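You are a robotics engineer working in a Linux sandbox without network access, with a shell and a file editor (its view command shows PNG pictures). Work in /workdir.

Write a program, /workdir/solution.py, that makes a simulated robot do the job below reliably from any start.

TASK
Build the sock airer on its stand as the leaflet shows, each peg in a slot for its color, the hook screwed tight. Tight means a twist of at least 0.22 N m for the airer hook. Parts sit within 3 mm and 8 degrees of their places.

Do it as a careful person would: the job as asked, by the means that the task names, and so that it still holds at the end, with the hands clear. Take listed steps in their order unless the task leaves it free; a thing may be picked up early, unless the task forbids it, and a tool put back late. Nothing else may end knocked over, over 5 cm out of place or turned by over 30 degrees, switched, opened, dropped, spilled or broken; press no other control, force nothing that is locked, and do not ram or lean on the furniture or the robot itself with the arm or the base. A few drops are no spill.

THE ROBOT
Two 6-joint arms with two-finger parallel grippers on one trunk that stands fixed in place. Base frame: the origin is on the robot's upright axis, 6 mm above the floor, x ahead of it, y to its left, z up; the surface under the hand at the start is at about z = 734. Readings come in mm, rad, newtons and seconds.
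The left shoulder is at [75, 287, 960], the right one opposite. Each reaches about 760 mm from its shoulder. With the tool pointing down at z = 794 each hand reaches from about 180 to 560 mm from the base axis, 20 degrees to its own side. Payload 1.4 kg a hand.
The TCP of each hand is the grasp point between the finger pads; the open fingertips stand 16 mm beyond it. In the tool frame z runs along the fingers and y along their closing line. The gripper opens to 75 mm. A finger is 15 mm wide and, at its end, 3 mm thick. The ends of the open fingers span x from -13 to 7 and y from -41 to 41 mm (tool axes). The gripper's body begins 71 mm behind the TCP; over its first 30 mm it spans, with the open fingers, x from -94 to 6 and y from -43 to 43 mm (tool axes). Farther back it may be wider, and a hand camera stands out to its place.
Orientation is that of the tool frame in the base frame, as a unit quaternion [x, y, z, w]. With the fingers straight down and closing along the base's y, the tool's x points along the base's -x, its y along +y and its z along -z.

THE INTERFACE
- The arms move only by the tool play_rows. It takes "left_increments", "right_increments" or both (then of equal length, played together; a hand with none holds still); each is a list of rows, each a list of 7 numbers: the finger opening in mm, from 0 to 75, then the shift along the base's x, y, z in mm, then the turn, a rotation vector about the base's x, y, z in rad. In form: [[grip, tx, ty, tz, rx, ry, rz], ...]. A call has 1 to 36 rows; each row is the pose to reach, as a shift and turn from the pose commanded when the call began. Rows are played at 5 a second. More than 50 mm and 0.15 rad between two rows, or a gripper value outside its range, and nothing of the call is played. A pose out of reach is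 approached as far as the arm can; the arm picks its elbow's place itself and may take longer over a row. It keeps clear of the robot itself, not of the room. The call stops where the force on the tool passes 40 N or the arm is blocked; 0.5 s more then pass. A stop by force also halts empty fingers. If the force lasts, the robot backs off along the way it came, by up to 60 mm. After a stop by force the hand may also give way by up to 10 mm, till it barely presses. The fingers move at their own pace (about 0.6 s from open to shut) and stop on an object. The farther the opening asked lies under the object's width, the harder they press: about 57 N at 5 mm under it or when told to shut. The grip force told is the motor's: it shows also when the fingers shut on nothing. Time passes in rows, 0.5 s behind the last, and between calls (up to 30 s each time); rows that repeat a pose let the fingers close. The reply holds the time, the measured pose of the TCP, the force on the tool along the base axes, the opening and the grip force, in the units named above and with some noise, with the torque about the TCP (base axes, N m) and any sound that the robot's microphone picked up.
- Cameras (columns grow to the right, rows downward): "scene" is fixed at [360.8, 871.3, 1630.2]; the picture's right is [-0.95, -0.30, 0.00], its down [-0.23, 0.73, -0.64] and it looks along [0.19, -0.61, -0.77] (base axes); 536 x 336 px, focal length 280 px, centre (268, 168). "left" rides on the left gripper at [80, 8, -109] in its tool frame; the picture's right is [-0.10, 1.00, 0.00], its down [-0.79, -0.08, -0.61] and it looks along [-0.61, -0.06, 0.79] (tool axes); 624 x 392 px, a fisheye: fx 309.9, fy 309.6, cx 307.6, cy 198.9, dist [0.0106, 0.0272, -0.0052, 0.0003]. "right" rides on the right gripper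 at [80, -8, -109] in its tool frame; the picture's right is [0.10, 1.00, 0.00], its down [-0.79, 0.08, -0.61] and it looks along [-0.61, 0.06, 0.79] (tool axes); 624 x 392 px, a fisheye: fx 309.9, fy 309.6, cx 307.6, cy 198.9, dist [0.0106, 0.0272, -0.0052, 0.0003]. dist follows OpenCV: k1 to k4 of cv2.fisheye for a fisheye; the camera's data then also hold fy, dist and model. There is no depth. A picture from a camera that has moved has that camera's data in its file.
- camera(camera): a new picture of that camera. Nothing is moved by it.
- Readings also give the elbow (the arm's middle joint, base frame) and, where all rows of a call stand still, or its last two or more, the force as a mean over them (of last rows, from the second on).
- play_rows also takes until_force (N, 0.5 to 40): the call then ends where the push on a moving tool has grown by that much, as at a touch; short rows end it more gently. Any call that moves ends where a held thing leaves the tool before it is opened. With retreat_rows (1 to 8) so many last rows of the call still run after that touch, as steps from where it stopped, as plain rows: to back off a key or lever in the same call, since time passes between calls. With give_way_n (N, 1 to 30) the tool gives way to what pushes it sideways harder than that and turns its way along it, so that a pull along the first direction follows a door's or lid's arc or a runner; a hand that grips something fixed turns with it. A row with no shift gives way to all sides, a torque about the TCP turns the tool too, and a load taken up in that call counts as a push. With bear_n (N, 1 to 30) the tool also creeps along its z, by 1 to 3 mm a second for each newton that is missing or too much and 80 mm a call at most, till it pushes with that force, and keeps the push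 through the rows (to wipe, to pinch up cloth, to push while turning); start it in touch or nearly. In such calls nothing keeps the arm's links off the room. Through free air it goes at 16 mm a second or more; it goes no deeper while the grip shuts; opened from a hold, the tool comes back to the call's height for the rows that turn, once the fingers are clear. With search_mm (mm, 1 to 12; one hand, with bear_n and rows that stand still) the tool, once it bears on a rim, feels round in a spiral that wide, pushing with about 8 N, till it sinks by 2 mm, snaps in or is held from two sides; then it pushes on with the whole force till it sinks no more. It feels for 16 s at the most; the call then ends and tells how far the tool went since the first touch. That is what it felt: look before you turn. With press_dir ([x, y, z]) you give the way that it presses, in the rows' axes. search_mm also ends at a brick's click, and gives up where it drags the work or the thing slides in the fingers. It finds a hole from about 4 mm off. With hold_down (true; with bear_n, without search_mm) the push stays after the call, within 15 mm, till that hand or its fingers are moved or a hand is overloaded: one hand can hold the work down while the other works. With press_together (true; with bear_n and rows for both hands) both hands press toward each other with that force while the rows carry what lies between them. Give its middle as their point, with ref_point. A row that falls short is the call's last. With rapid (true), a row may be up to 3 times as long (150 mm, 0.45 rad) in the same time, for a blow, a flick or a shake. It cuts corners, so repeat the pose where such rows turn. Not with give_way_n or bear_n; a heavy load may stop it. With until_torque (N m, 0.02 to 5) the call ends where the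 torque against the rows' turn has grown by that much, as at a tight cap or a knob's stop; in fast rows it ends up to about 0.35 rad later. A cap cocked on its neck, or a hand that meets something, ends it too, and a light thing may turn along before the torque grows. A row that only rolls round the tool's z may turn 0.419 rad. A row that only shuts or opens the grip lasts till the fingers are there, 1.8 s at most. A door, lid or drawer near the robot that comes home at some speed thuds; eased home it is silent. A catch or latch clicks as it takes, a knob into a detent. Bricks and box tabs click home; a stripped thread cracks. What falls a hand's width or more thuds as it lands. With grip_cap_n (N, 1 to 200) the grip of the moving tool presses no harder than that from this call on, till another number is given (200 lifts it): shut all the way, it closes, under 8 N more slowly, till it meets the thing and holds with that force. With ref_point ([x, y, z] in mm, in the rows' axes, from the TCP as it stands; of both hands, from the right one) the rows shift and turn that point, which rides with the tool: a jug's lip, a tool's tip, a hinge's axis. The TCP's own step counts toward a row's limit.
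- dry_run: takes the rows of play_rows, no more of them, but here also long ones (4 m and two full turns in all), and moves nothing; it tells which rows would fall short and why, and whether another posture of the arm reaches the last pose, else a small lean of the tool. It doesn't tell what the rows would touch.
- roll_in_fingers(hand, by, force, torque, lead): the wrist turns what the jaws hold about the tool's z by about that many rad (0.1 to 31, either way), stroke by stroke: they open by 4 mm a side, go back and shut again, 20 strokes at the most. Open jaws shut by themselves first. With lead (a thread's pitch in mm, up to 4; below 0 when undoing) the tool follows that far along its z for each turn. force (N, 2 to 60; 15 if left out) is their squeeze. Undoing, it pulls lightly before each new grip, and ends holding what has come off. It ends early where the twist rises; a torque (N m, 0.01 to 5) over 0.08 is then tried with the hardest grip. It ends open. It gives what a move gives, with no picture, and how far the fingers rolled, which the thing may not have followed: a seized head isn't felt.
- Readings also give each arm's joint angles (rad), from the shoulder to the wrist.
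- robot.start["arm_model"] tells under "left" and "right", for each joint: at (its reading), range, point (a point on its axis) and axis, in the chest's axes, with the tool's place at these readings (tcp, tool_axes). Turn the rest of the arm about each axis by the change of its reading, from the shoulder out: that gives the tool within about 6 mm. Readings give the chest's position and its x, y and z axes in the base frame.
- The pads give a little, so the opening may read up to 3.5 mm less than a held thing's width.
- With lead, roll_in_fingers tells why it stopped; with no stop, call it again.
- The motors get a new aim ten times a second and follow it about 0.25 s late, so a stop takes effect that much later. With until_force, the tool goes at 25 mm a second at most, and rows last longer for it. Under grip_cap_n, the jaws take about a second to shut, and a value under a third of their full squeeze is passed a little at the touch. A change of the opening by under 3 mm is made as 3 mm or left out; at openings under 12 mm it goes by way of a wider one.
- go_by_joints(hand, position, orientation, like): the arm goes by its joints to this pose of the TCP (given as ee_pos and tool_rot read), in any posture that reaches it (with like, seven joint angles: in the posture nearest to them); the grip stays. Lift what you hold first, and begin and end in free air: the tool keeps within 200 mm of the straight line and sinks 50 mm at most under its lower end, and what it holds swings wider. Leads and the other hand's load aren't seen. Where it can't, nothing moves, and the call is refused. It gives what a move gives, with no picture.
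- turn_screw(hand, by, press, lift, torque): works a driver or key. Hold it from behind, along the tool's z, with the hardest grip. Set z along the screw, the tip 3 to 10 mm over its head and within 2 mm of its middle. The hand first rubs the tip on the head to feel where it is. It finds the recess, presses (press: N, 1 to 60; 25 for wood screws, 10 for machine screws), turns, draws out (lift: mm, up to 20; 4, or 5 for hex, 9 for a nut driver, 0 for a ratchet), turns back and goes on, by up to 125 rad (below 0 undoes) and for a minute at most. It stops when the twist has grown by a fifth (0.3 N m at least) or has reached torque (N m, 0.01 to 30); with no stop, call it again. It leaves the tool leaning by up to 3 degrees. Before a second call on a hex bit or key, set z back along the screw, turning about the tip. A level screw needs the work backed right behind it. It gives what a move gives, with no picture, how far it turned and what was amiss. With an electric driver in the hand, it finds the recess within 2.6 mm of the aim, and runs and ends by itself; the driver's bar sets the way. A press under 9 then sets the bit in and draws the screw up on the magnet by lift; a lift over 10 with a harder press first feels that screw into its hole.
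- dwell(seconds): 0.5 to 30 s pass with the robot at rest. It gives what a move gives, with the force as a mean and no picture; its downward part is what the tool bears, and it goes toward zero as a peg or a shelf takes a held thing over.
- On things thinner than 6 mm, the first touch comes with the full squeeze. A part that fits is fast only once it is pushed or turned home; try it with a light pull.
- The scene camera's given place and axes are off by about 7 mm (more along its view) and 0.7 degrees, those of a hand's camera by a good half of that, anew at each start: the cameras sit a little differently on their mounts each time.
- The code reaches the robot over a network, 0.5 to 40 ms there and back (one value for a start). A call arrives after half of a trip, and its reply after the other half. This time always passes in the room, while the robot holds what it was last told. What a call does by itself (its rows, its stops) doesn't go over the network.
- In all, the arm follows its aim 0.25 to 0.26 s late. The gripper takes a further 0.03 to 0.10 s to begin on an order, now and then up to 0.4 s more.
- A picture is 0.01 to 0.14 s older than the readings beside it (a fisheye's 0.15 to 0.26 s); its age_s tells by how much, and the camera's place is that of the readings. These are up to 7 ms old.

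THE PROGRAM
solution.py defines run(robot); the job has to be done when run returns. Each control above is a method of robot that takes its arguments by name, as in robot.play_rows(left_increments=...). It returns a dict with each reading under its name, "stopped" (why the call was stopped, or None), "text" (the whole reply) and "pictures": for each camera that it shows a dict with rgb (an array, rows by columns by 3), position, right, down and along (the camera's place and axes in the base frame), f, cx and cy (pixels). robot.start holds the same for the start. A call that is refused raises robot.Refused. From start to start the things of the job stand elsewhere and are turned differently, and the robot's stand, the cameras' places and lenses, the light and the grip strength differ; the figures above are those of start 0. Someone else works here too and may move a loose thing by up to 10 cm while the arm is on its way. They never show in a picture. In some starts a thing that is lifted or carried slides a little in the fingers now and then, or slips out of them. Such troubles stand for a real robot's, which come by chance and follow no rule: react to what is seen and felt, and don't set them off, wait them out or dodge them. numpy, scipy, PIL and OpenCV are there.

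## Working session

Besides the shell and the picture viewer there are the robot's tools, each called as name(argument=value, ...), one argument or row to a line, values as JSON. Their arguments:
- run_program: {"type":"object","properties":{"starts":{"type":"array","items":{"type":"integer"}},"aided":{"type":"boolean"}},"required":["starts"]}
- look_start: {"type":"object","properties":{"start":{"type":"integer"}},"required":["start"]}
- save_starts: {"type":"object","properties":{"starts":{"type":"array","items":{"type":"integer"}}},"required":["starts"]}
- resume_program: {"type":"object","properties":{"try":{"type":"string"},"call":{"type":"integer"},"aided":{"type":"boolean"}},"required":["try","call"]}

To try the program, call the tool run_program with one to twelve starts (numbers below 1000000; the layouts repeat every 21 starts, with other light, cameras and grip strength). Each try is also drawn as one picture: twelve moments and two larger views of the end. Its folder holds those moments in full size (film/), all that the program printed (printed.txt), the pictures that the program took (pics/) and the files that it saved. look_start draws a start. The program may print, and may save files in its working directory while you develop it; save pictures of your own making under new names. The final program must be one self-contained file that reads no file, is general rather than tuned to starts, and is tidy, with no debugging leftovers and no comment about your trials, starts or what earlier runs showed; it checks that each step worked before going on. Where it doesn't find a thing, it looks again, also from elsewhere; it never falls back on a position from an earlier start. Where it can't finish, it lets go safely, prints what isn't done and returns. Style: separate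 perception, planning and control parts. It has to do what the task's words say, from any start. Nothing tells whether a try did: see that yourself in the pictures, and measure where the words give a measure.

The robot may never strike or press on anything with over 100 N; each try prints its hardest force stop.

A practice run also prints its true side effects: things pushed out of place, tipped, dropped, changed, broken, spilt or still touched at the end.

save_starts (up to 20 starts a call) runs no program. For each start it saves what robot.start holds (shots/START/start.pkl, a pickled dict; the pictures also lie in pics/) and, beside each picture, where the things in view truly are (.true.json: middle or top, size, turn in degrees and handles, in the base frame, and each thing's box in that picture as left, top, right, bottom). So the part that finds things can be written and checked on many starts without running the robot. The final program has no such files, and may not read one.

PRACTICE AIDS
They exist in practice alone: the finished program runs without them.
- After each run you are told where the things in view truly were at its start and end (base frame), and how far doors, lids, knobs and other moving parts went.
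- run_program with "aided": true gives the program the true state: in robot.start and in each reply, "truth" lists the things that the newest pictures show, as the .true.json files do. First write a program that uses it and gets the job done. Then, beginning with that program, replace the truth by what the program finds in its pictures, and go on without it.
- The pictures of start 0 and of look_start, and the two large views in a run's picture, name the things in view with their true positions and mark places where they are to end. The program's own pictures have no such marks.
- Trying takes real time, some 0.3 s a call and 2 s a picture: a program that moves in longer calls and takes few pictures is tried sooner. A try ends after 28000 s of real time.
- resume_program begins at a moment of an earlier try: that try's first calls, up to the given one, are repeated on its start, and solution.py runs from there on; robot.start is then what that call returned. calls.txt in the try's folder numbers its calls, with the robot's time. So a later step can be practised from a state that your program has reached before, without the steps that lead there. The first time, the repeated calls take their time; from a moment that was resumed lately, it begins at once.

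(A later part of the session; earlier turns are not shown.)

View /workdir/v/a.png

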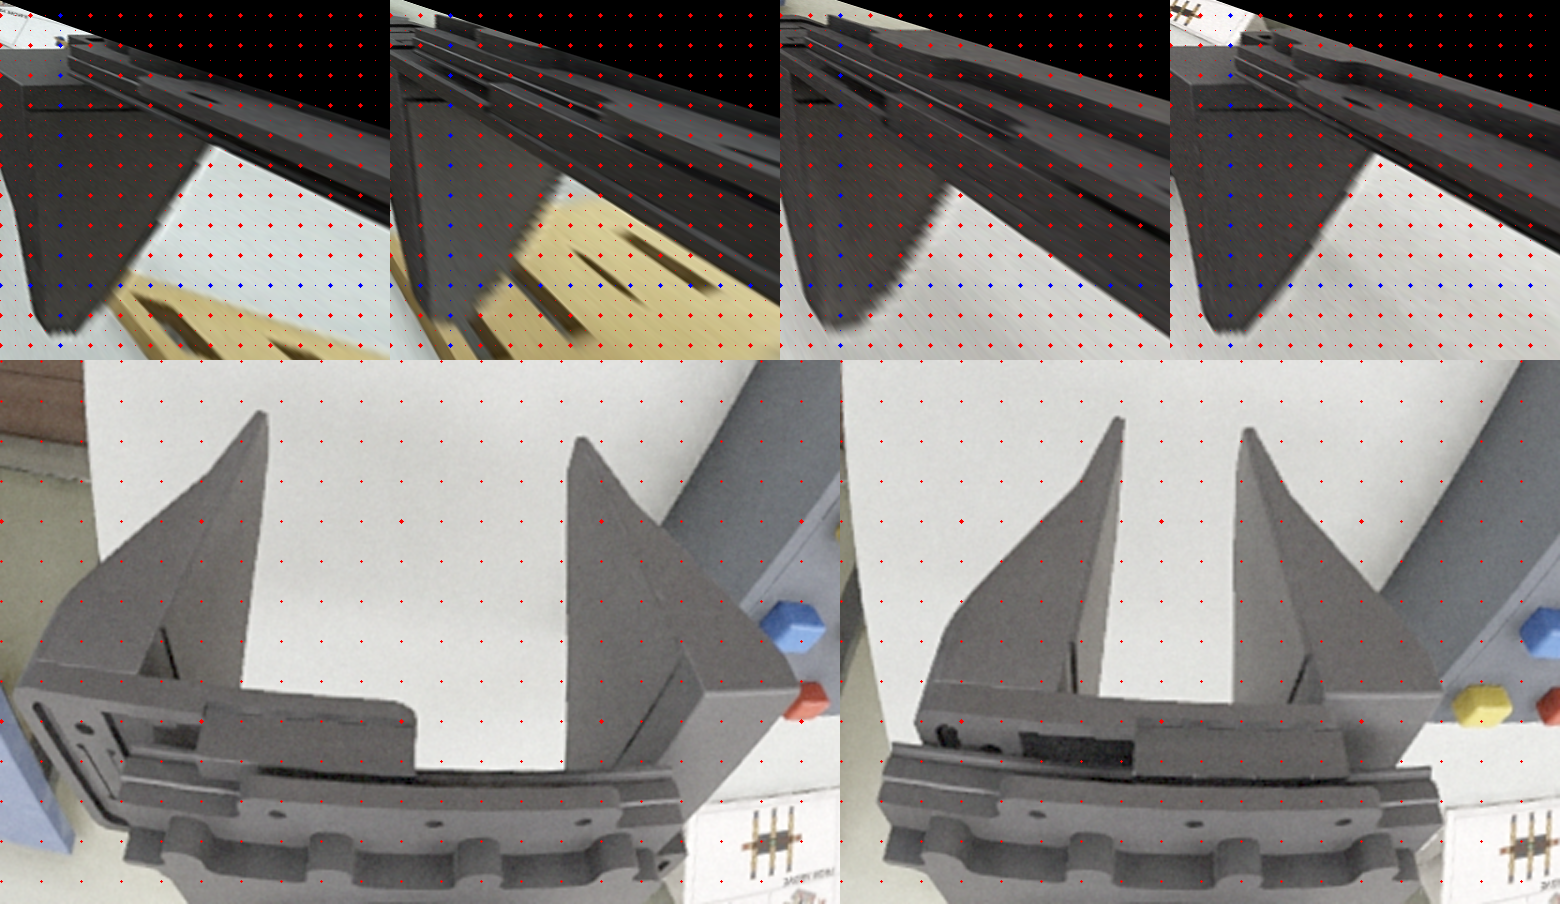

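```bash
cd /workdir && ls -la . src v runs shots | head -150 && cat src/a_geometry.py src/b_shapes.py
```

```text
.:
total 59604
drwxr-xr-x  9 agent agent     4096 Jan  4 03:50 .
drwxr-xr-x 22 root  root      4096 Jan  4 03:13 ..
drwxr-xr-x  2 agent agent     4096 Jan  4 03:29 __pycache__
-rw-r--r--  1 agent agent    36968 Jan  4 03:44 ba.pkl
-rw-r--r--  1 agent agent     5167 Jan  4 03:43 ba.py
-rw-r--r--  1 agent agent 60906061 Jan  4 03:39 cal0.pkl
-rw-r--r--  1 agent agent     1877 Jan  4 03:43 geo.py
-rw-r--r--  1 agent agent     3048 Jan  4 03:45 kinfit.py
-rw-r--r--  1 agent agent     2427 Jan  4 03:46 kinfit2.py
-rw-r--r--  1 agent agent      619 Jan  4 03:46 kinfit3.py
-rw-r--r--  1 agent agent     3980 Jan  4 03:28 lib0.py
-rw-r--r--  1 agent agent      933 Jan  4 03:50 meas.py
-rw-r--r--  1 agent agent      904 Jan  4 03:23 mont.py
-rw-r--r--  1 agent agent      212 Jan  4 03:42 ns.py
drwxr-xr-x  2 agent agent     4096 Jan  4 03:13 pics
drwxr-xr-x  6 agent agent     4096 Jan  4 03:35 runs
-rw-r--r--  1 agent agent     1147 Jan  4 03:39 sfm.py
drwxr-xr-x 42 agent agent     4096 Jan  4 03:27 shots
-rw-r--r--  1 agent agent     2592 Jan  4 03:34 solution.py
drwxr-xr-x  2 agent agent     4096 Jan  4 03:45 src
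drwxr-xr-x  3 agent agent     4096 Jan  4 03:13 start0
drwxr-xr-x  2 agent agent     4096 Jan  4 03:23 v

runs:
total 24
drwxr-xr-x 6 agent agent 4096 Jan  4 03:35 .
drwxr-xr-x 9 agent agent 4096 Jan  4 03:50 ..
drwxr-xr-x 3 agent agent 4096 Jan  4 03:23 002_start1
drwxr-xr-x 4 agent agent 4096 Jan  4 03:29 004_start0
drwxr-xr-x 4 agent agent 4096 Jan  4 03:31 005_start0
drwxr-xr-x 4 agent agent 4096 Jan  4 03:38 006_start0

shots:
total 168
drwxr-xr-x 42 agent agent 4096 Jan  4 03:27 .
drwxr-xr-x  9 agent agent 4096 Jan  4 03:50 ..
drwxr-xr-x  3 agent agent 4096 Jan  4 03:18 0
drwxr-xr-x  3 agent agent 4096 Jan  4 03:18 1
drwxr-xr-x  3 agent agent 4096 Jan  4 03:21 10
drwxr-xr-x  3 agent agent 4096 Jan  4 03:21 11
drwxr-xr-x  3 agent agent 4096 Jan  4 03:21 12
drwxr-xr-x  3 agent agent 4096 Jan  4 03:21 13
drwxr-xr-x  3 agent agent 4096 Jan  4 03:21 14
drwxr-xr-x  3 agent agent 4096 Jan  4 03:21 15
drwxr-xr-x  3 agent agent 4096 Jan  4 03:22 16
drwxr-xr-x  3 agent agent 4096 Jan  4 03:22 17
drwxr-xr-x  3 agent agent 4096 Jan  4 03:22 18
drwxr-xr-x  3 agent agent 4096 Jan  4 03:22 19
drwxr-xr-x  3 agent agent 4096 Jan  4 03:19 2
drwxr-xr-x  3 agent agent 4096 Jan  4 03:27 20
drwxr-xr-x  3 agent agent 4096 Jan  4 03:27 21
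drwxr-xr-x  3 agent agent 4096 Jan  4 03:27 22
drwxr-xr-x  3 agent agent 4096 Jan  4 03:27 23
drwxr-xr-x  3 agent agent 4096 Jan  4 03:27 24
drwxr-xr-x  3 agent agent 4096 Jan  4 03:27 25
drwxr-xr-x  3 agent agent 4096 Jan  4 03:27 26
drwxr-xr-x  3 agent agent 4096 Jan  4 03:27 27
drwxr-xr-x  3 agent agent 4096 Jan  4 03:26 28
drwxr-xr-x  3 agent agent 4096 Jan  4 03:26 29
drwxr-xr-x  3 agent agent 4096 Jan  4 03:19 3
drwxr-xr-x  3 agent agent 4096 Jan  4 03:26 30
drwxr-xr-x  3 agent agent 4096 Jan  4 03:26 31
drwxr-xr-x  3 agent agent 4096 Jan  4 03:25 32
drwxr-xr-x  3 agent agent 4096 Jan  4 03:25 33
drwxr-xr-x  3 agent agent 4096 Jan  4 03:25 34
drwxr-xr-x  3 agent agent 4096 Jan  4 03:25 35
drwxr-xr-x  3 agent agent 4096 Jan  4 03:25 36
drwxr-xr-x  3 agent agent 4096 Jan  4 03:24 37
drwxr-xr-x  3 agent agent 4096 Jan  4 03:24 38
drwxr-xr-x  3 agent agent 4096 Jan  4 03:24 39
drwxr-xr-x  3 agent agent 4096 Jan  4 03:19 4
drwxr-xr-x  3 agent agent 4096 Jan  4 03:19 5
drwxr-xr-x  3 agent agent 4096 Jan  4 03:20 6
drwxr-xr-x  3 agent agent 4096 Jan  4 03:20 7
drwxr-xr-x  3 agent agent 4096 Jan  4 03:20 8
drwxr-xr-x  3 agent agent 4096 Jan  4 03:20 9

src:
total 28
drwxr-xr-x 2 agent agent 4096 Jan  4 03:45 .
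drwxr-xr-x 9 agent agent 4096 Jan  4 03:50 ..
-rw-r--r-- 1 agent agent 1892 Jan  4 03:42 a_geometry.py
-rw-r--r-- 1 agent agent 3412 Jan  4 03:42 b_shapes.py
-rw-r--r-- 1 agent agent 8443 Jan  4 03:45 d_pictures.py

v:
total 4764
drwxr-xr-x 2 agent agent    4096 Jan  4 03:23 .
drwxr-xr-x 9 agent agent    4096 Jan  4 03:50 ..
-rw-r--r-- 1 agent agent 1592897 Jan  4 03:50 a.png
-rw-r--r-- 1 agent agent 3273707 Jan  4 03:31 b.png
import math
from dataclasses import dataclass, field

import cv2
import numpy as np
from scipy.spatial.transform import Rotation

# =============================================================================
# Geometry. Lengths are in mm, angles in rad; a pose is a 4 x 4 matrix.
# =============================================================================

DEG = math.pi / 180
X, Y, Z = np.eye(3)
DOWN = np.diag([-1.0, 1.0, -1.0])


def unit(v):
    v = np.asarray(v, float)
    return v / (np.linalg.norm(v, axis=-1, keepdims=True) + 1e-12)


def skew(v):
    return np.array([[0, -v[2], v[1]], [v[2], 0, -v[0]], [-v[1], v[0], 0]])


def rot(w):
    """Rotation matrix of a rotation vector."""
    angle = math.sqrt(w[0] * w[0] + w[1] * w[1] + w[2] * w[2])
    if angle < 1e-9:
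        return np.eye(3)
    k = skew(w) / angle
    return np.eye(3) + math.sin(angle) * k + (1 - math.cos(angle)) * (k @ k)


def rotvec(r):
    return Rotation.from_matrix(r).as_rotvec()


def pose(p=(0, 0, 0), r=None):
    t = np.eye(4)
    t[:3, 3] = p
    if r is not None:
        t[:3, :3] = r
    return t


def flat_pose(p, yaw):
    return pose(p, rot(Z * yaw))


def inv(t):
    return pose(-t[:3, :3].T @ t[:3, 3], t[:3, :3].T)


def apply(t, points):
    return np.asarray(points, float) @ t[:3, :3].T + t[:3, 3]


def shifted(t, d):
    return pose(t[:3, 3] + d, t[:3, :3])


def nudged(t, d):
    """The pose shifted by d[:3] and turned by d[3:] about its own origin, in world axes."""
    return pose(t[:3, 3] + d[:3], rot(d[3:]) @ t[:3, :3])


def difference(a, b):
    """The nudge that takes pose b to pose a."""
    return np.r_[a[:3, 3] - b[:3, 3], rotvec(a[:3, :3] @ b[:3, :3].T)]


def yaw_of(t):
    return math.atan2(t[1, 0], t[0, 0])


def wrap(angle, period=2 * math.pi):
    return (angle + period / 2) % period - period / 2


def norm(v):
    return float(np.linalg.norm(v))


# =============================================================================
# The kit. Sizes are those of a kit of scale 1; the scale is measured at run time.
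# =============================================================================

TABLE, WOOD, COVER, DARK, STEEL, YELLOW, BLUE, RED, GREEN = range(9)


class Shape:
    """Solid boxes for hiding and collisions, and edge samples for fitting pictures.

    An edge sample is a row: point, tangent, the two face normals, rounding radius, material.
    """

    def __init__(self):
        self.lo, self.hi, self.material, self.edges = [], [], [], []

    def solid(self, lo, hi, material):
        self.lo.append(lo)
        self.hi.append(hi)
        self.material.append(material)

    def edge(self, a, b, face_a, face_b, material, radius=0.0, count=None):
        a, b = np.array(a, float), np.array(b, float)
        count = count or int(max(3, min(40, norm(b - a) / 4)))
        inset = radius * (np.array(face_a) + face_b)
        for t in (np.arange(count) + 1) / (count + 1):
            self.edges.append([*(a + t * (b - a) - inset), *unit(b - a), *face_a, *face_b, radius, material])

    def outline(self, lo, hi, material, radius=0.0, count=None):
        """The twelve edges of a box."""
        ends = np.array([lo, hi], float)
        for k in range(3):
            i, j = (k + 1) % 3, (k + 2) % 3
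            for si in (0, 1):
                for sj in (0, 1):
                    a, b = np.zeros(3), np.zeros(3)
                    a[i] = b[i] = ends[si, i]
                    a[j] = b[j] = ends[sj, j]
                    a[k], b[k] = ends[0, k] + radius, ends[1, k] - radius
                    self.edge(a, b, np.eye(3)[i] * (2 * si - 1), np.eye(3)[j] * (2 * sj - 1), material, radius, count)

    def box(self, lo, hi, material, radius=0.0, count=None):
        self.solid(lo, hi, material)
        self.outline(lo, hi, material, radius, count)

    def slotted_strip(self, length, width, height, slots, slot_size, material):
        half, (sx, sy) = length / 2, np.array(slot_size) / 2
        self.outline((-half, -width / 2, 0), (half, width / 2, height), material)
        self.solid((-half, -width / 2, 0), (half, -sy, height), material)
        self.solid((-half, sy, 0), (half, width / 2, height), material)
        cuts = [-half] + [x + d for x in slots for d in (-sx, sx)] + [half]
        for a, b in zip(cuts[::2], cuts[1::2]):
            self.solid((a, -sy, 0), (b, sy, height), material)
        for x in slots:
            for s in (-1, 1):
                self.edge((x - sx, s * sy, height), (x + sx, s * sy, height), Z, -s * Y, material, count=5)
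                self.edge((x + s * sx, -sy, height), (x + s * sx, sy, height), Z, -s * X, material, count=5)

    def hole(self, x, z, radius, material):
        for a in np.arange(12) * math.pi / 6:
            out = np.array([math.cos(a), math.sin(a), 0])
            self.edges.append([*(radius * out + (x, 0, z)), -out[1], out[0], 0, *Z, *-out, -1.0, material])

    def pin(self, x, bottom, top, radius):
        self.solid((x - radius, -radius, bottom), (x + radius, radius, top), STEEL)

    def done(self):
        self.lo, self.hi = np.array(self.lo, float), np.array(self.hi, float)
        self.material, self.edges = np.array(self.material), np.array(self.edges, float)
        self.low, self.high = self.lo.min(0), self.hi.max(0)
        return self
```

```bash
cd /workdir && cat src/d_pictures.py && cat geo.py && cat lib0.py && cat ns.py mont.py
```

```text
# =============================================================================
# Perception 1: pictures, and the edges in them that a model of the scene predicts.
# =============================================================================

# Colours of top faces against a white table, by material.
COLOURS = np.array([(1.0, 1.0, 1.0), (0.98, 0.84, 0.52), (0.56, 0.37, 0.24), (0.40, 0.41, 0.47), (0.7, 0.7, 0.7),
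                    (1.0, 0.88, 0.33), (0.26, 0.45, 0.80), (0.76, 0.22, 0.18), (0.36, 0.68, 0.43)])
GAMMA = 1.7
SIDE_SHADE = 0.68
LIGHTNESS_WEIGHT = 0.55


def features(rgb):
    """Log lightness, yellowness and redness."""
    r, g, b = np.moveaxis(np.maximum(rgb, 0) + 0.05, -1, 0)
    return np.stack([LIGHTNESS_WEIGHT * np.log((r + g + b) / 3), np.log((r + g) / (2 * b)), np.log(r / g)], -1)


class Lens:
    def __init__(self, data):
        self.f = np.array([data['f'], data.get('fy', data['f'])])
        self.centre = np.array([data['cx'], data['cy']])
        self.k = np.array(data['dist'])
        self.size = np.array(data['rgb'].shape[1::-1])

    def bend(self, t):
        k, t2 = self.k, t * t
        return (t * (1 + t2 * (k[0] + t2 * (k[1] + t2 * (k[2] + t2 * k[3])))),
                1 + t2 * (3 * k[0] + t2 * (5 * k[1] + t2 * (7 * k[2] + 9 * t2 * k[3]))))

    def project(self, p):
        r = np.hypot(p[..., 0], p[..., 1]) + 1e-9
        return self.centre + self.f * p[..., :2] * (self.bend(np.arctan2(r, p[..., 2]))[0] / r)[..., None]

    def jacobian(self, p):
        """Pixels per mm along the camera's axes: (n, 2, 3)."""
        return np.stack([self.project(p + 0.05 * e) - self.project(p - 0.05 * e) for e in np.eye(3)], -1) * 10

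    def rays(self, uv):
        xy = (np.asarray(uv, float) - self.centre) / self.f
        r = np.linalg.norm(xy, axis=-1) + 1e-9
        t = r.copy()
        for _ in range(5):
            value, slope = self.bend(t)
            t = t - (value - r) / slope
        return np.concatenate([xy * (np.sin(t) / r)[..., None], np.cos(t)[..., None]], -1)


def cast(bodies, origin, rays):
    """First hits of rays on (shape, pose, scale) bodies: distance, material, how far the face looks up."""
    depth = np.full(len(rays), np.inf)
    material = np.full(len(rays), TABLE)
    up = np.ones(len(rays))
    for shape, t, scale in bodies:
        o = (origin - t[:3, 3]) @ t[:3, :3] / scale
        slope = scale / (rays @ t[:3, :3] + 1e-12)
        a, b = (shape.low - o) * slope, (shape.high - o) * slope
        near = np.flatnonzero(np.maximum(np.minimum(a, b).max(1), 0) < np.maximum(a, b).min(1))
        if not len(near):
            continue
        a, b = (shape.lo - o) * slope[near, None], (shape.hi - o) * slope[near, None]
        entries = np.minimum(a, b)
        enter = entries.max(2)
        enter[(enter > np.maximum(a, b).min(2)) | (enter < 0)] = np.inf
        rows, box = np.arange(len(near)), enter.argmin(1)
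        closer = enter[rows, box] < depth[near]
        rows, box, near = rows[closer], box[closer], near[closer]
        depth[near], material[near] = enter[rows, box], shape.material[box]
        up[near] = np.abs(t[2, entries[rows, box].argmax(1)])
    return depth, material, up


@dataclass
class Edges:
    """Edge samples of one body in one picture."""
    index: np.ndarray
    pixel: np.ndarray
    normal: np.ndarray
    rounding: np.ndarray
    contrast: np.ndarray

    def pick(self, keep):
        return Edges(self.index[keep], self.pixel[keep], self.normal[keep], self.rounding[keep], self.contrast[keep])


class Picture:
    def __init__(self, data, free):
        self.lens = Lens(data)
        self.free = free
        rgb = data['rgb'].astype(np.float32)
        some = rgb[::4, ::4][free[::4, ::4]]
        blue = some[:, 2]
        self.rgb = rgb / np.median(some[blue >= np.percentile(blue, 55)], axis=0).astype(np.float32)
        self.light = self.rgb ** GAMMA
        self.features = features(cv2.GaussianBlur(self.rgb, (0, 0), 0.6)).astype(np.float32)

    def is_free(self, uv):
        inside = np.all((uv > 2) & (uv < self.lens.size - 3), axis=-1)
        u, v = np.moveaxis(np.where(inside[..., None], uv, 0).round().astype(int), -1, 0)
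        return inside & self.free[v, u]

    @staticmethod
    def sample(image, uv):
        return cv2.remap(image, uv.astype(np.float32), None, cv2.INTER_LINEAR, borderMode=cv2.BORDER_REPLICATE)

    def predict_edges(self, camera, body, bodies):
        """The edges of a body that show from this camera pose, with the contrast to expect across them."""
        shape, t, scale = body
        e = shape.edges
        to_camera = inv(camera) @ t
        p = apply(to_camera, e[:, :3] * scale)
        tangent, face_a, face_b = (e[:, k:k + 3] @ to_camera[:3, :3].T for k in (3, 6, 9))
        view = unit(p)
        front_a, front_b = -(face_a * view).sum(1), -(face_b * view).sum(1)
        is_hole, radius = e[:, 12] < 0, np.maximum(e[:, 12], 0)
        crease = (front_a > 0) & (front_b > 0)
        keep = np.where(is_hole, front_a > 0.25, np.maximum(front_a, front_b) > 0.02) & ~(crease & (radius > 0))
        keep &= (view[:, 2] > 0.3) & (np.abs((tangent * view).sum(1)) < 0.97) & self.is_free(self.lens.project(p))
        index = np.flatnonzero(keep)
        p, tangent, face_a, face_b, view, is_hole, radius = (
            v[index] for v in (p, tangent, face_a, face_b, view, is_hole, radius))
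        across = unit(np.cross(tangent, view))
        across *= np.where((across * (face_a + face_b)).sum(1) < 0, -1, 1)[:, None]
        jacobian = self.lens.jacobian(p)
        along = unit(np.einsum('nij,nj->ni', jacobian, tangent))
        normal = np.c_[-along[:, 1], along[:, 0]]
        gain = np.einsum('ni,nij,nj->n', normal, jacobian, across)
        normal *= np.sign(gain)[:, None]
        rounding = np.abs(gain) * radius * scale
        pixel = self.lens.project(p) + normal * rounding[:, None]

        distance = np.linalg.norm(p, axis=1)
        offsets = np.stack([-1.6 - 0.5 * rounding, 1.6 + 0.5 * rounding, 0 * rounding - 0.05], 1)
        rays = self.lens.rays(pixel[:, None] + offsets[..., None] * normal[:, None]).reshape(-1, 3)
        depth, material, up = (v.reshape(-1, 3) for v in cast(bodies, camera[:3, 3], rays @ camera[:3, :3].T))
        colour = COLOURS[material[:, :2]] * (SIDE_SHADE + (1 - SIDE_SHADE) * up[:, :2])[..., None]
        contrast = features(colour[:, 1]) - features(colour[:, 0])
        inward = np.sign(np.einsum('ni,nij,nj->n', normal, jacobian, face_b))
        contrast[is_hole] = np.outer(inward[is_hole], (-0.4, 0, 0))
        seen = (depth[:, 2] > distance - 2.5 - 3 * radius) & (depth[:, :2].min(1) > distance - 14)
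        seen &= (material[:, :2] != STEEL).all(1) & (material[:, :2] == e[index, 13:14]).any(1)
        seen &= np.linalg.norm(contrast, axis=1) > 0.1
        return Edges(index, pixel, normal, rounding, contrast).pick(seen)

    def find_edges(self, edges, reach):
        """Moves each predicted edge onto the best step of the expected kind within `reach` pixels."""
        if not len(edges.index):
            return edges
        steps = np.arange(-2 * int(reach + 3.5), 2 * int(reach + 3.5) + 1) / 2
        uv = edges.pixel[:, None] + steps[:, None] * edges.normal[:, None]
        size = np.linalg.norm(edges.contrast, axis=1)
        profile = np.einsum('nkc,nc->nk', self.sample(self.features, uv), edges.contrast / size[:, None])
        rise = np.zeros_like(profile)
        rise[:, 2:-2] = (profile[:, 4:] - profile[:, :-4]) / size[:, None]
        peak = (rise >= np.roll(rise, 1, 1)) & (rise > np.roll(rise, -1, 1)) & (rise > 0.22) & (np.abs(steps) <= reach)
        score = np.where(peak & self.is_free(uv), np.minimum(rise, 0.8) * np.exp(-0.7 * (steps / reach) ** 2), 0)
        best = score.argmax(1)
        found = score.max(1) > 0
        edges, offset = edges.pick(found), steps[best[found]]
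        if not len(offset):
            return edges
        near = np.arange(-4, 5) / 2
        for _ in range(2):
            rgb = self.sample(self.light, edges.pixel[:, None] + (offset[:, None] + near)[..., None] * edges.normal[:, None])
            step = rgb[:, -2:].mean(1) - rgb[:, :2].mean(1)
            slope = np.maximum(np.einsum('nkc,nc->nk', np.diff(rgb, axis=1), step), 0) ** 2 + 1e-12
            offset = offset + slope @ (near[1:] - 0.25) / slope.sum(1)
        edges.pixel = edges.pixel + offset[:, None] * edges.normal
        return edges


G0=dict(W=28.,bL=268.,bH=12.,s1=63.,s2=116.,sl=17.,sw=12.,br=4.,
 pL=334.,pH=12.,pT=24.,P=100.,nw=29.,lip=8.,ps=150.,ph=50.,pr=4.4,pin=36.,stud=47.,
 cL=227.,cH=10.,cr=4.,
 tL=160.,tW=76.,tH=8.,qx=30.,qy=44.,qH=74.,tp=94.,
 capx=22.,capy=16.,capH=12.,capr=1.5,rH=68.,rL=200.,rW=200.,gx=54.,gy=50.,rcy=0.)
def shapes(g,ns):
    globals().update({k:v for k,v in ns.items() if not k.startswith('_')})
    class O: pass
    d=O();d.__dict__.update(g);w=d.W/2
    bar=Shape();bar.slotted_strip(d.bL,d.W,d.bH,[-d.s2,-d.s1,d.s1,d.s2],(d.sl,d.sw),WOOD);bar.hole(0,d.bH,d.br,WOOD)
    sp=Shape();sp.slotted_strip(d.pL,d.W,d.pH,[-d.ps,d.ps],(d.sl,d.sw),WOOD)
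    for s in(-1,1):
        for a,b,c in((d.nw/2,d.P-d.nw/2,10),(d.P+d.nw/2,d.P+d.nw/2+d.lip,5)):
            a,b=sorted((s*a,s*b));sp.box((a,-w,d.pH),(b,w,d.pT),WOOD,count=c)
        sp.hole(s*d.ph,d.pT,d.pr,WOOD);sp.pin(s*d.P,d.pH,d.pin,3.5)
    sp.pin(0,d.pH,d.stud,4)
    co=Shape();co.box((-d.cL/2,-w,0),(d.cL/2,w,d.cH),COVER)
    for x in(-d.P,0,d.P): co.hole(x,d.cH,d.cr,COVER)
    st=Shape();st.box((-d.tL/2,-d.tW/2,0),(d.tL/2,d.tW/2,d.tH),DARK,1.,count=16)
    for s in(-1,1):
        st.box((s*d.ph-d.qx/2,-d.qy/2,0),(s*d.ph+d.qx/2,d.qy/2,d.qH),DARK,1.,count=8);st.pin(s*d.ph,d.qH,d.tp,4)
    ra=Shape();ra.solid((-d.rL/2,d.rcy-d.rW/2,d.rH-10),(d.rL/2,d.rcy+d.rW/2,d.rH),DARK);ra.outline((-d.rL/2,d.rcy-d.rW/2,0),(d.rL/2,d.rcy+d.rW/2,d.rH),DARK,count=20)
    for s in(-1,1):
        a,b=sorted((s*d.rL/2,s*(d.rL/2-8)));ra.solid((a,d.rcy-d.rW/2,0),(b,d.rcy+d.rW/2,d.rH-10),DARK)
    for k,c in enumerate('YBYBBRBYYBYB..RY'):
        if c=='.':continue
        x,y=(k%4-1.5)*d.gx,(k//4-1.5)*d.gy
        ra.box((x-d.capx/2,y-d.capy/2,d.rH),(x+d.capx/2,y+d.capy/2,d.rH+d.capH),{'Y':YELLOW,'B':BLUE,'R':RED}[c],d.capr,count=3)
    return dict(bar=bar.done(),spine=sp.done(),cover=co.done(),stand=st.done(),rack=ra.done())
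import numpy as np, pickle, math
from scipy.spatial.transform import Rotation as Rot
def rv(v): return Rot.from_rotvec(v).as_matrix()
def torv(R): return Rot.from_matrix(R).as_rotvec()
DOWN=np.diag([-1.,1,-1])
def Rz(a): return rv([0,0,a])
def Ry(a): return rv([0,a,0])
def Rx(a): return rv([a,0,0])
class Arm:
    def __init__(s,start,side):
        m=start['arm_model'][side]
        s.idx=[0,1,3,4,5,6]
        s.q0=np.array(m['at'])[s.idx]; s.rng=np.array(m['range'])[s.idx]
        s.pt=np.array(m['point'])[s.idx]+start['chest position']
        s.ax=np.array(m['axis'])[s.idx]; s.ax/=np.linalg.norm(s.ax,axis=1)[:,None]
        s.p0=np.array(m['tcp'])+start['chest position']
        s.R0=Rot.from_matrix(np.array(m['tool_axes']).T).as_matrix()
    def fk(s,q,jac=False):
        R=np.eye(3);t=np.zeros(3);P=[];A=[]
        for i in range(6):
            P.append(R@s.pt[i]+t);A.append(R@s.ax[i])
            Ri=rv(s.ax[i]*(q[i]-s.q0[i]))
            t=R@(s.pt[i]-Ri@s.pt[i])+t;R=R@Ri
        p=R@s.p0+t;Rt=R@s.R0
        if not jac: return p,Rt
        P=np.array(P);A=np.array(A)
        return p,Rt,np.vstack([np.cross(A,p-P).T,A.T]),P
    def ik(s,p,R,q=None,n=60):
        q=s.q0.copy() if q is None else np.array(q,float)
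        W=np.array([1,1,1,200,200,200.])
        for k in range(n):
            pp,RR,J,_=s.fk(q,True)
            e=np.r_[p-pp,torv(R@RR.T)]*W
            if np.linalg.norm(e)<.05: break
            J=J*W[:,None]
            d=np.linalg.solve(J.T@J+25*np.eye(6),J.T@e)
            d*=min(1,.4/np.abs(d).max())
            q=np.clip(q+d,s.rng[:,0],s.rng[:,1])
        return q,np.linalg.norm(e)
def ray(pic,uv):
    uv=np.atleast_2d(np.array(uv,float))
    x=(uv[:,0]-pic['cx'])/pic['f'];y=(uv[:,1]-pic['cy'])/pic.get('fy',pic['f'])
    if 'dist' in pic:
        k=pic['dist'];r=np.hypot(x,y)+1e-12;t=r.copy()
        for _ in range(8):
            t2=t*t
            t-=(t*(1+t2*(k[0]+t2*(k[1]+t2*(k[2]+t2*k[3]))))-r)/(1+t2*(3*k[0]+t2*(5*k[1]+t2*(7*k[2]+9*t2*k[3]))))
        d=np.c_[x/r*np.sin(t),y/r*np.sin(t),np.cos(t)]
    else: d=np.c_[x,y,np.ones_like(x)]
    return d@np.array([pic['right'],pic['down'],pic['along']])
def onz(pic,uv,z):
    d=ray(pic,uv);c=np.array(pic['position'])
    return c+d*((z-c[2])/d[:,2])[:,None]
def proj(pic,P):
    d=(np.atleast_2d(P)-pic['position'])@np.array([pic['right'],pic['down'],pic['along']]).T
    if 'dist' in pic:
        k=pic['dist'];r=np.hypot(d[:,0],d[:,1])+1e-12;t=np.arctan2(r,d[:,2]);t2=t*t
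        s=t*(1+t2*(k[0]+t2*(k[1]+t2*(k[2]+t2*k[3]))))/r
    else: s=1/d[:,2]
    return np.c_[pic['cx']+pic['f']*s*d[:,0],pic['cy']+pic.get('fy',pic['f'])*s*d[:,1]]
class Bot:
    def __init__(s,robot):
        s.r=robot;s.last=robot.start;s.arm={h:Arm(robot.start,h) for h in('left','right')}
        s.cmd={h:s.pose(h) for h in s.arm};s.grip={h:75. for h in s.arm};s.log=[]
    def pose(s,h): return np.array(s.last[h+'_ee_pos']),Rot.from_quat(s.last[h+'_tool_rot']).as_matrix()
    def keep(s,r,what):
        s.last={**s.last,**r};s.log.append((what,{h:(c[0].copy(),c[1].copy()) for h,c in s.cmd.items()},r));return r
    def move(s,h,p=None,R=None,g=None,step=35,hold=0,**kw):
        p0,R0=s.cmd[h];p=p0 if p is None else np.array(p,float);R=R0 if R is None else R
        if g is not None: s.grip[h]=g
        d=p-p0;w=torv(R@R0.T)
        n=max(1,int(math.ceil(max(np.linalg.norm(d)/step,np.linalg.norm(w)/.13))))
        rows=[[float(s.grip[h]),*map(float,d*(k+1)/n),*map(float,w*(k+1)/n)] for k in range(n)]
        rows+=[rows[-1]]*hold
        r=s.r.play_rows(**{h+'_increments':rows},**kw)
        s.cmd[h]=(p,R);s.keep(r,('move',h))
        pp,RR=s.pose(h)
        print(h,'cmd',p.round(1),'err',(pp-p).round(1),np.degrees(torv(RR@R.T)).round(1),'F',r[h+'_ft_force'],'gap',r[h+'_finger_gap'],r['stopped'],list(r.get('pictures',{})))
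        return r
    def cam(s,h): return s.keep(s.r.camera(camera=h),('cam',h))
    def save(s): pickle.dump((s.r.start,s.log),open('log.pkl','wb'))
import glob
def load(pat='abcdefghijklm'):
    ns={}
    src=''
    for f in sorted(glob.glob('/workdir/src/*.py')):
        if f.split('/')[-1][0] in pat: exec(compile(open(f).read(),f,'exec'),ns)
    return ns
import sys, cv2, numpy as np
def mont(files, out, cols, scale=1.0, crop=None):
    ims=[]
    for f in files:
        im=cv2.imread(f) if isinstance(f,str) else f
        if crop: im=im[crop[1]:crop[3],crop[0]:crop[2]]
        im=cv2.resize(im,None,fx=scale,fy=scale,interpolation=cv2.INTER_CUBIC if scale>1 else cv2.INTER_AREA)
        if isinstance(f,str): cv2.putText(im,'/'.join(f.split('/')[-3:]).replace('/pics/',' ')[:-4],(3,12),0,0.4,(0,255,255),1)
        ims.append(im)
    h=max(i.shape[0] for i in ims); w=max(i.shape[1] for i in ims)
    rows=(len(ims)+cols-1)//cols
    M=np.zeros((rows*h,cols*w,3),np.uint8)
    for k,i in enumerate(ims):
        M[k//cols*h:k//cols*h+i.shape[0],k%cols*w:k%cols*w+i.shape[1]]=i
    cv2.imwrite(out,M)
if __name__=='__main__':
    a=sys.argv
    crop=None if a[4]=='-' else [int(x) for x in a[4].split(',')]
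    mont(a[5:],a[1],int(a[2]),float(a[3]),crop)
```

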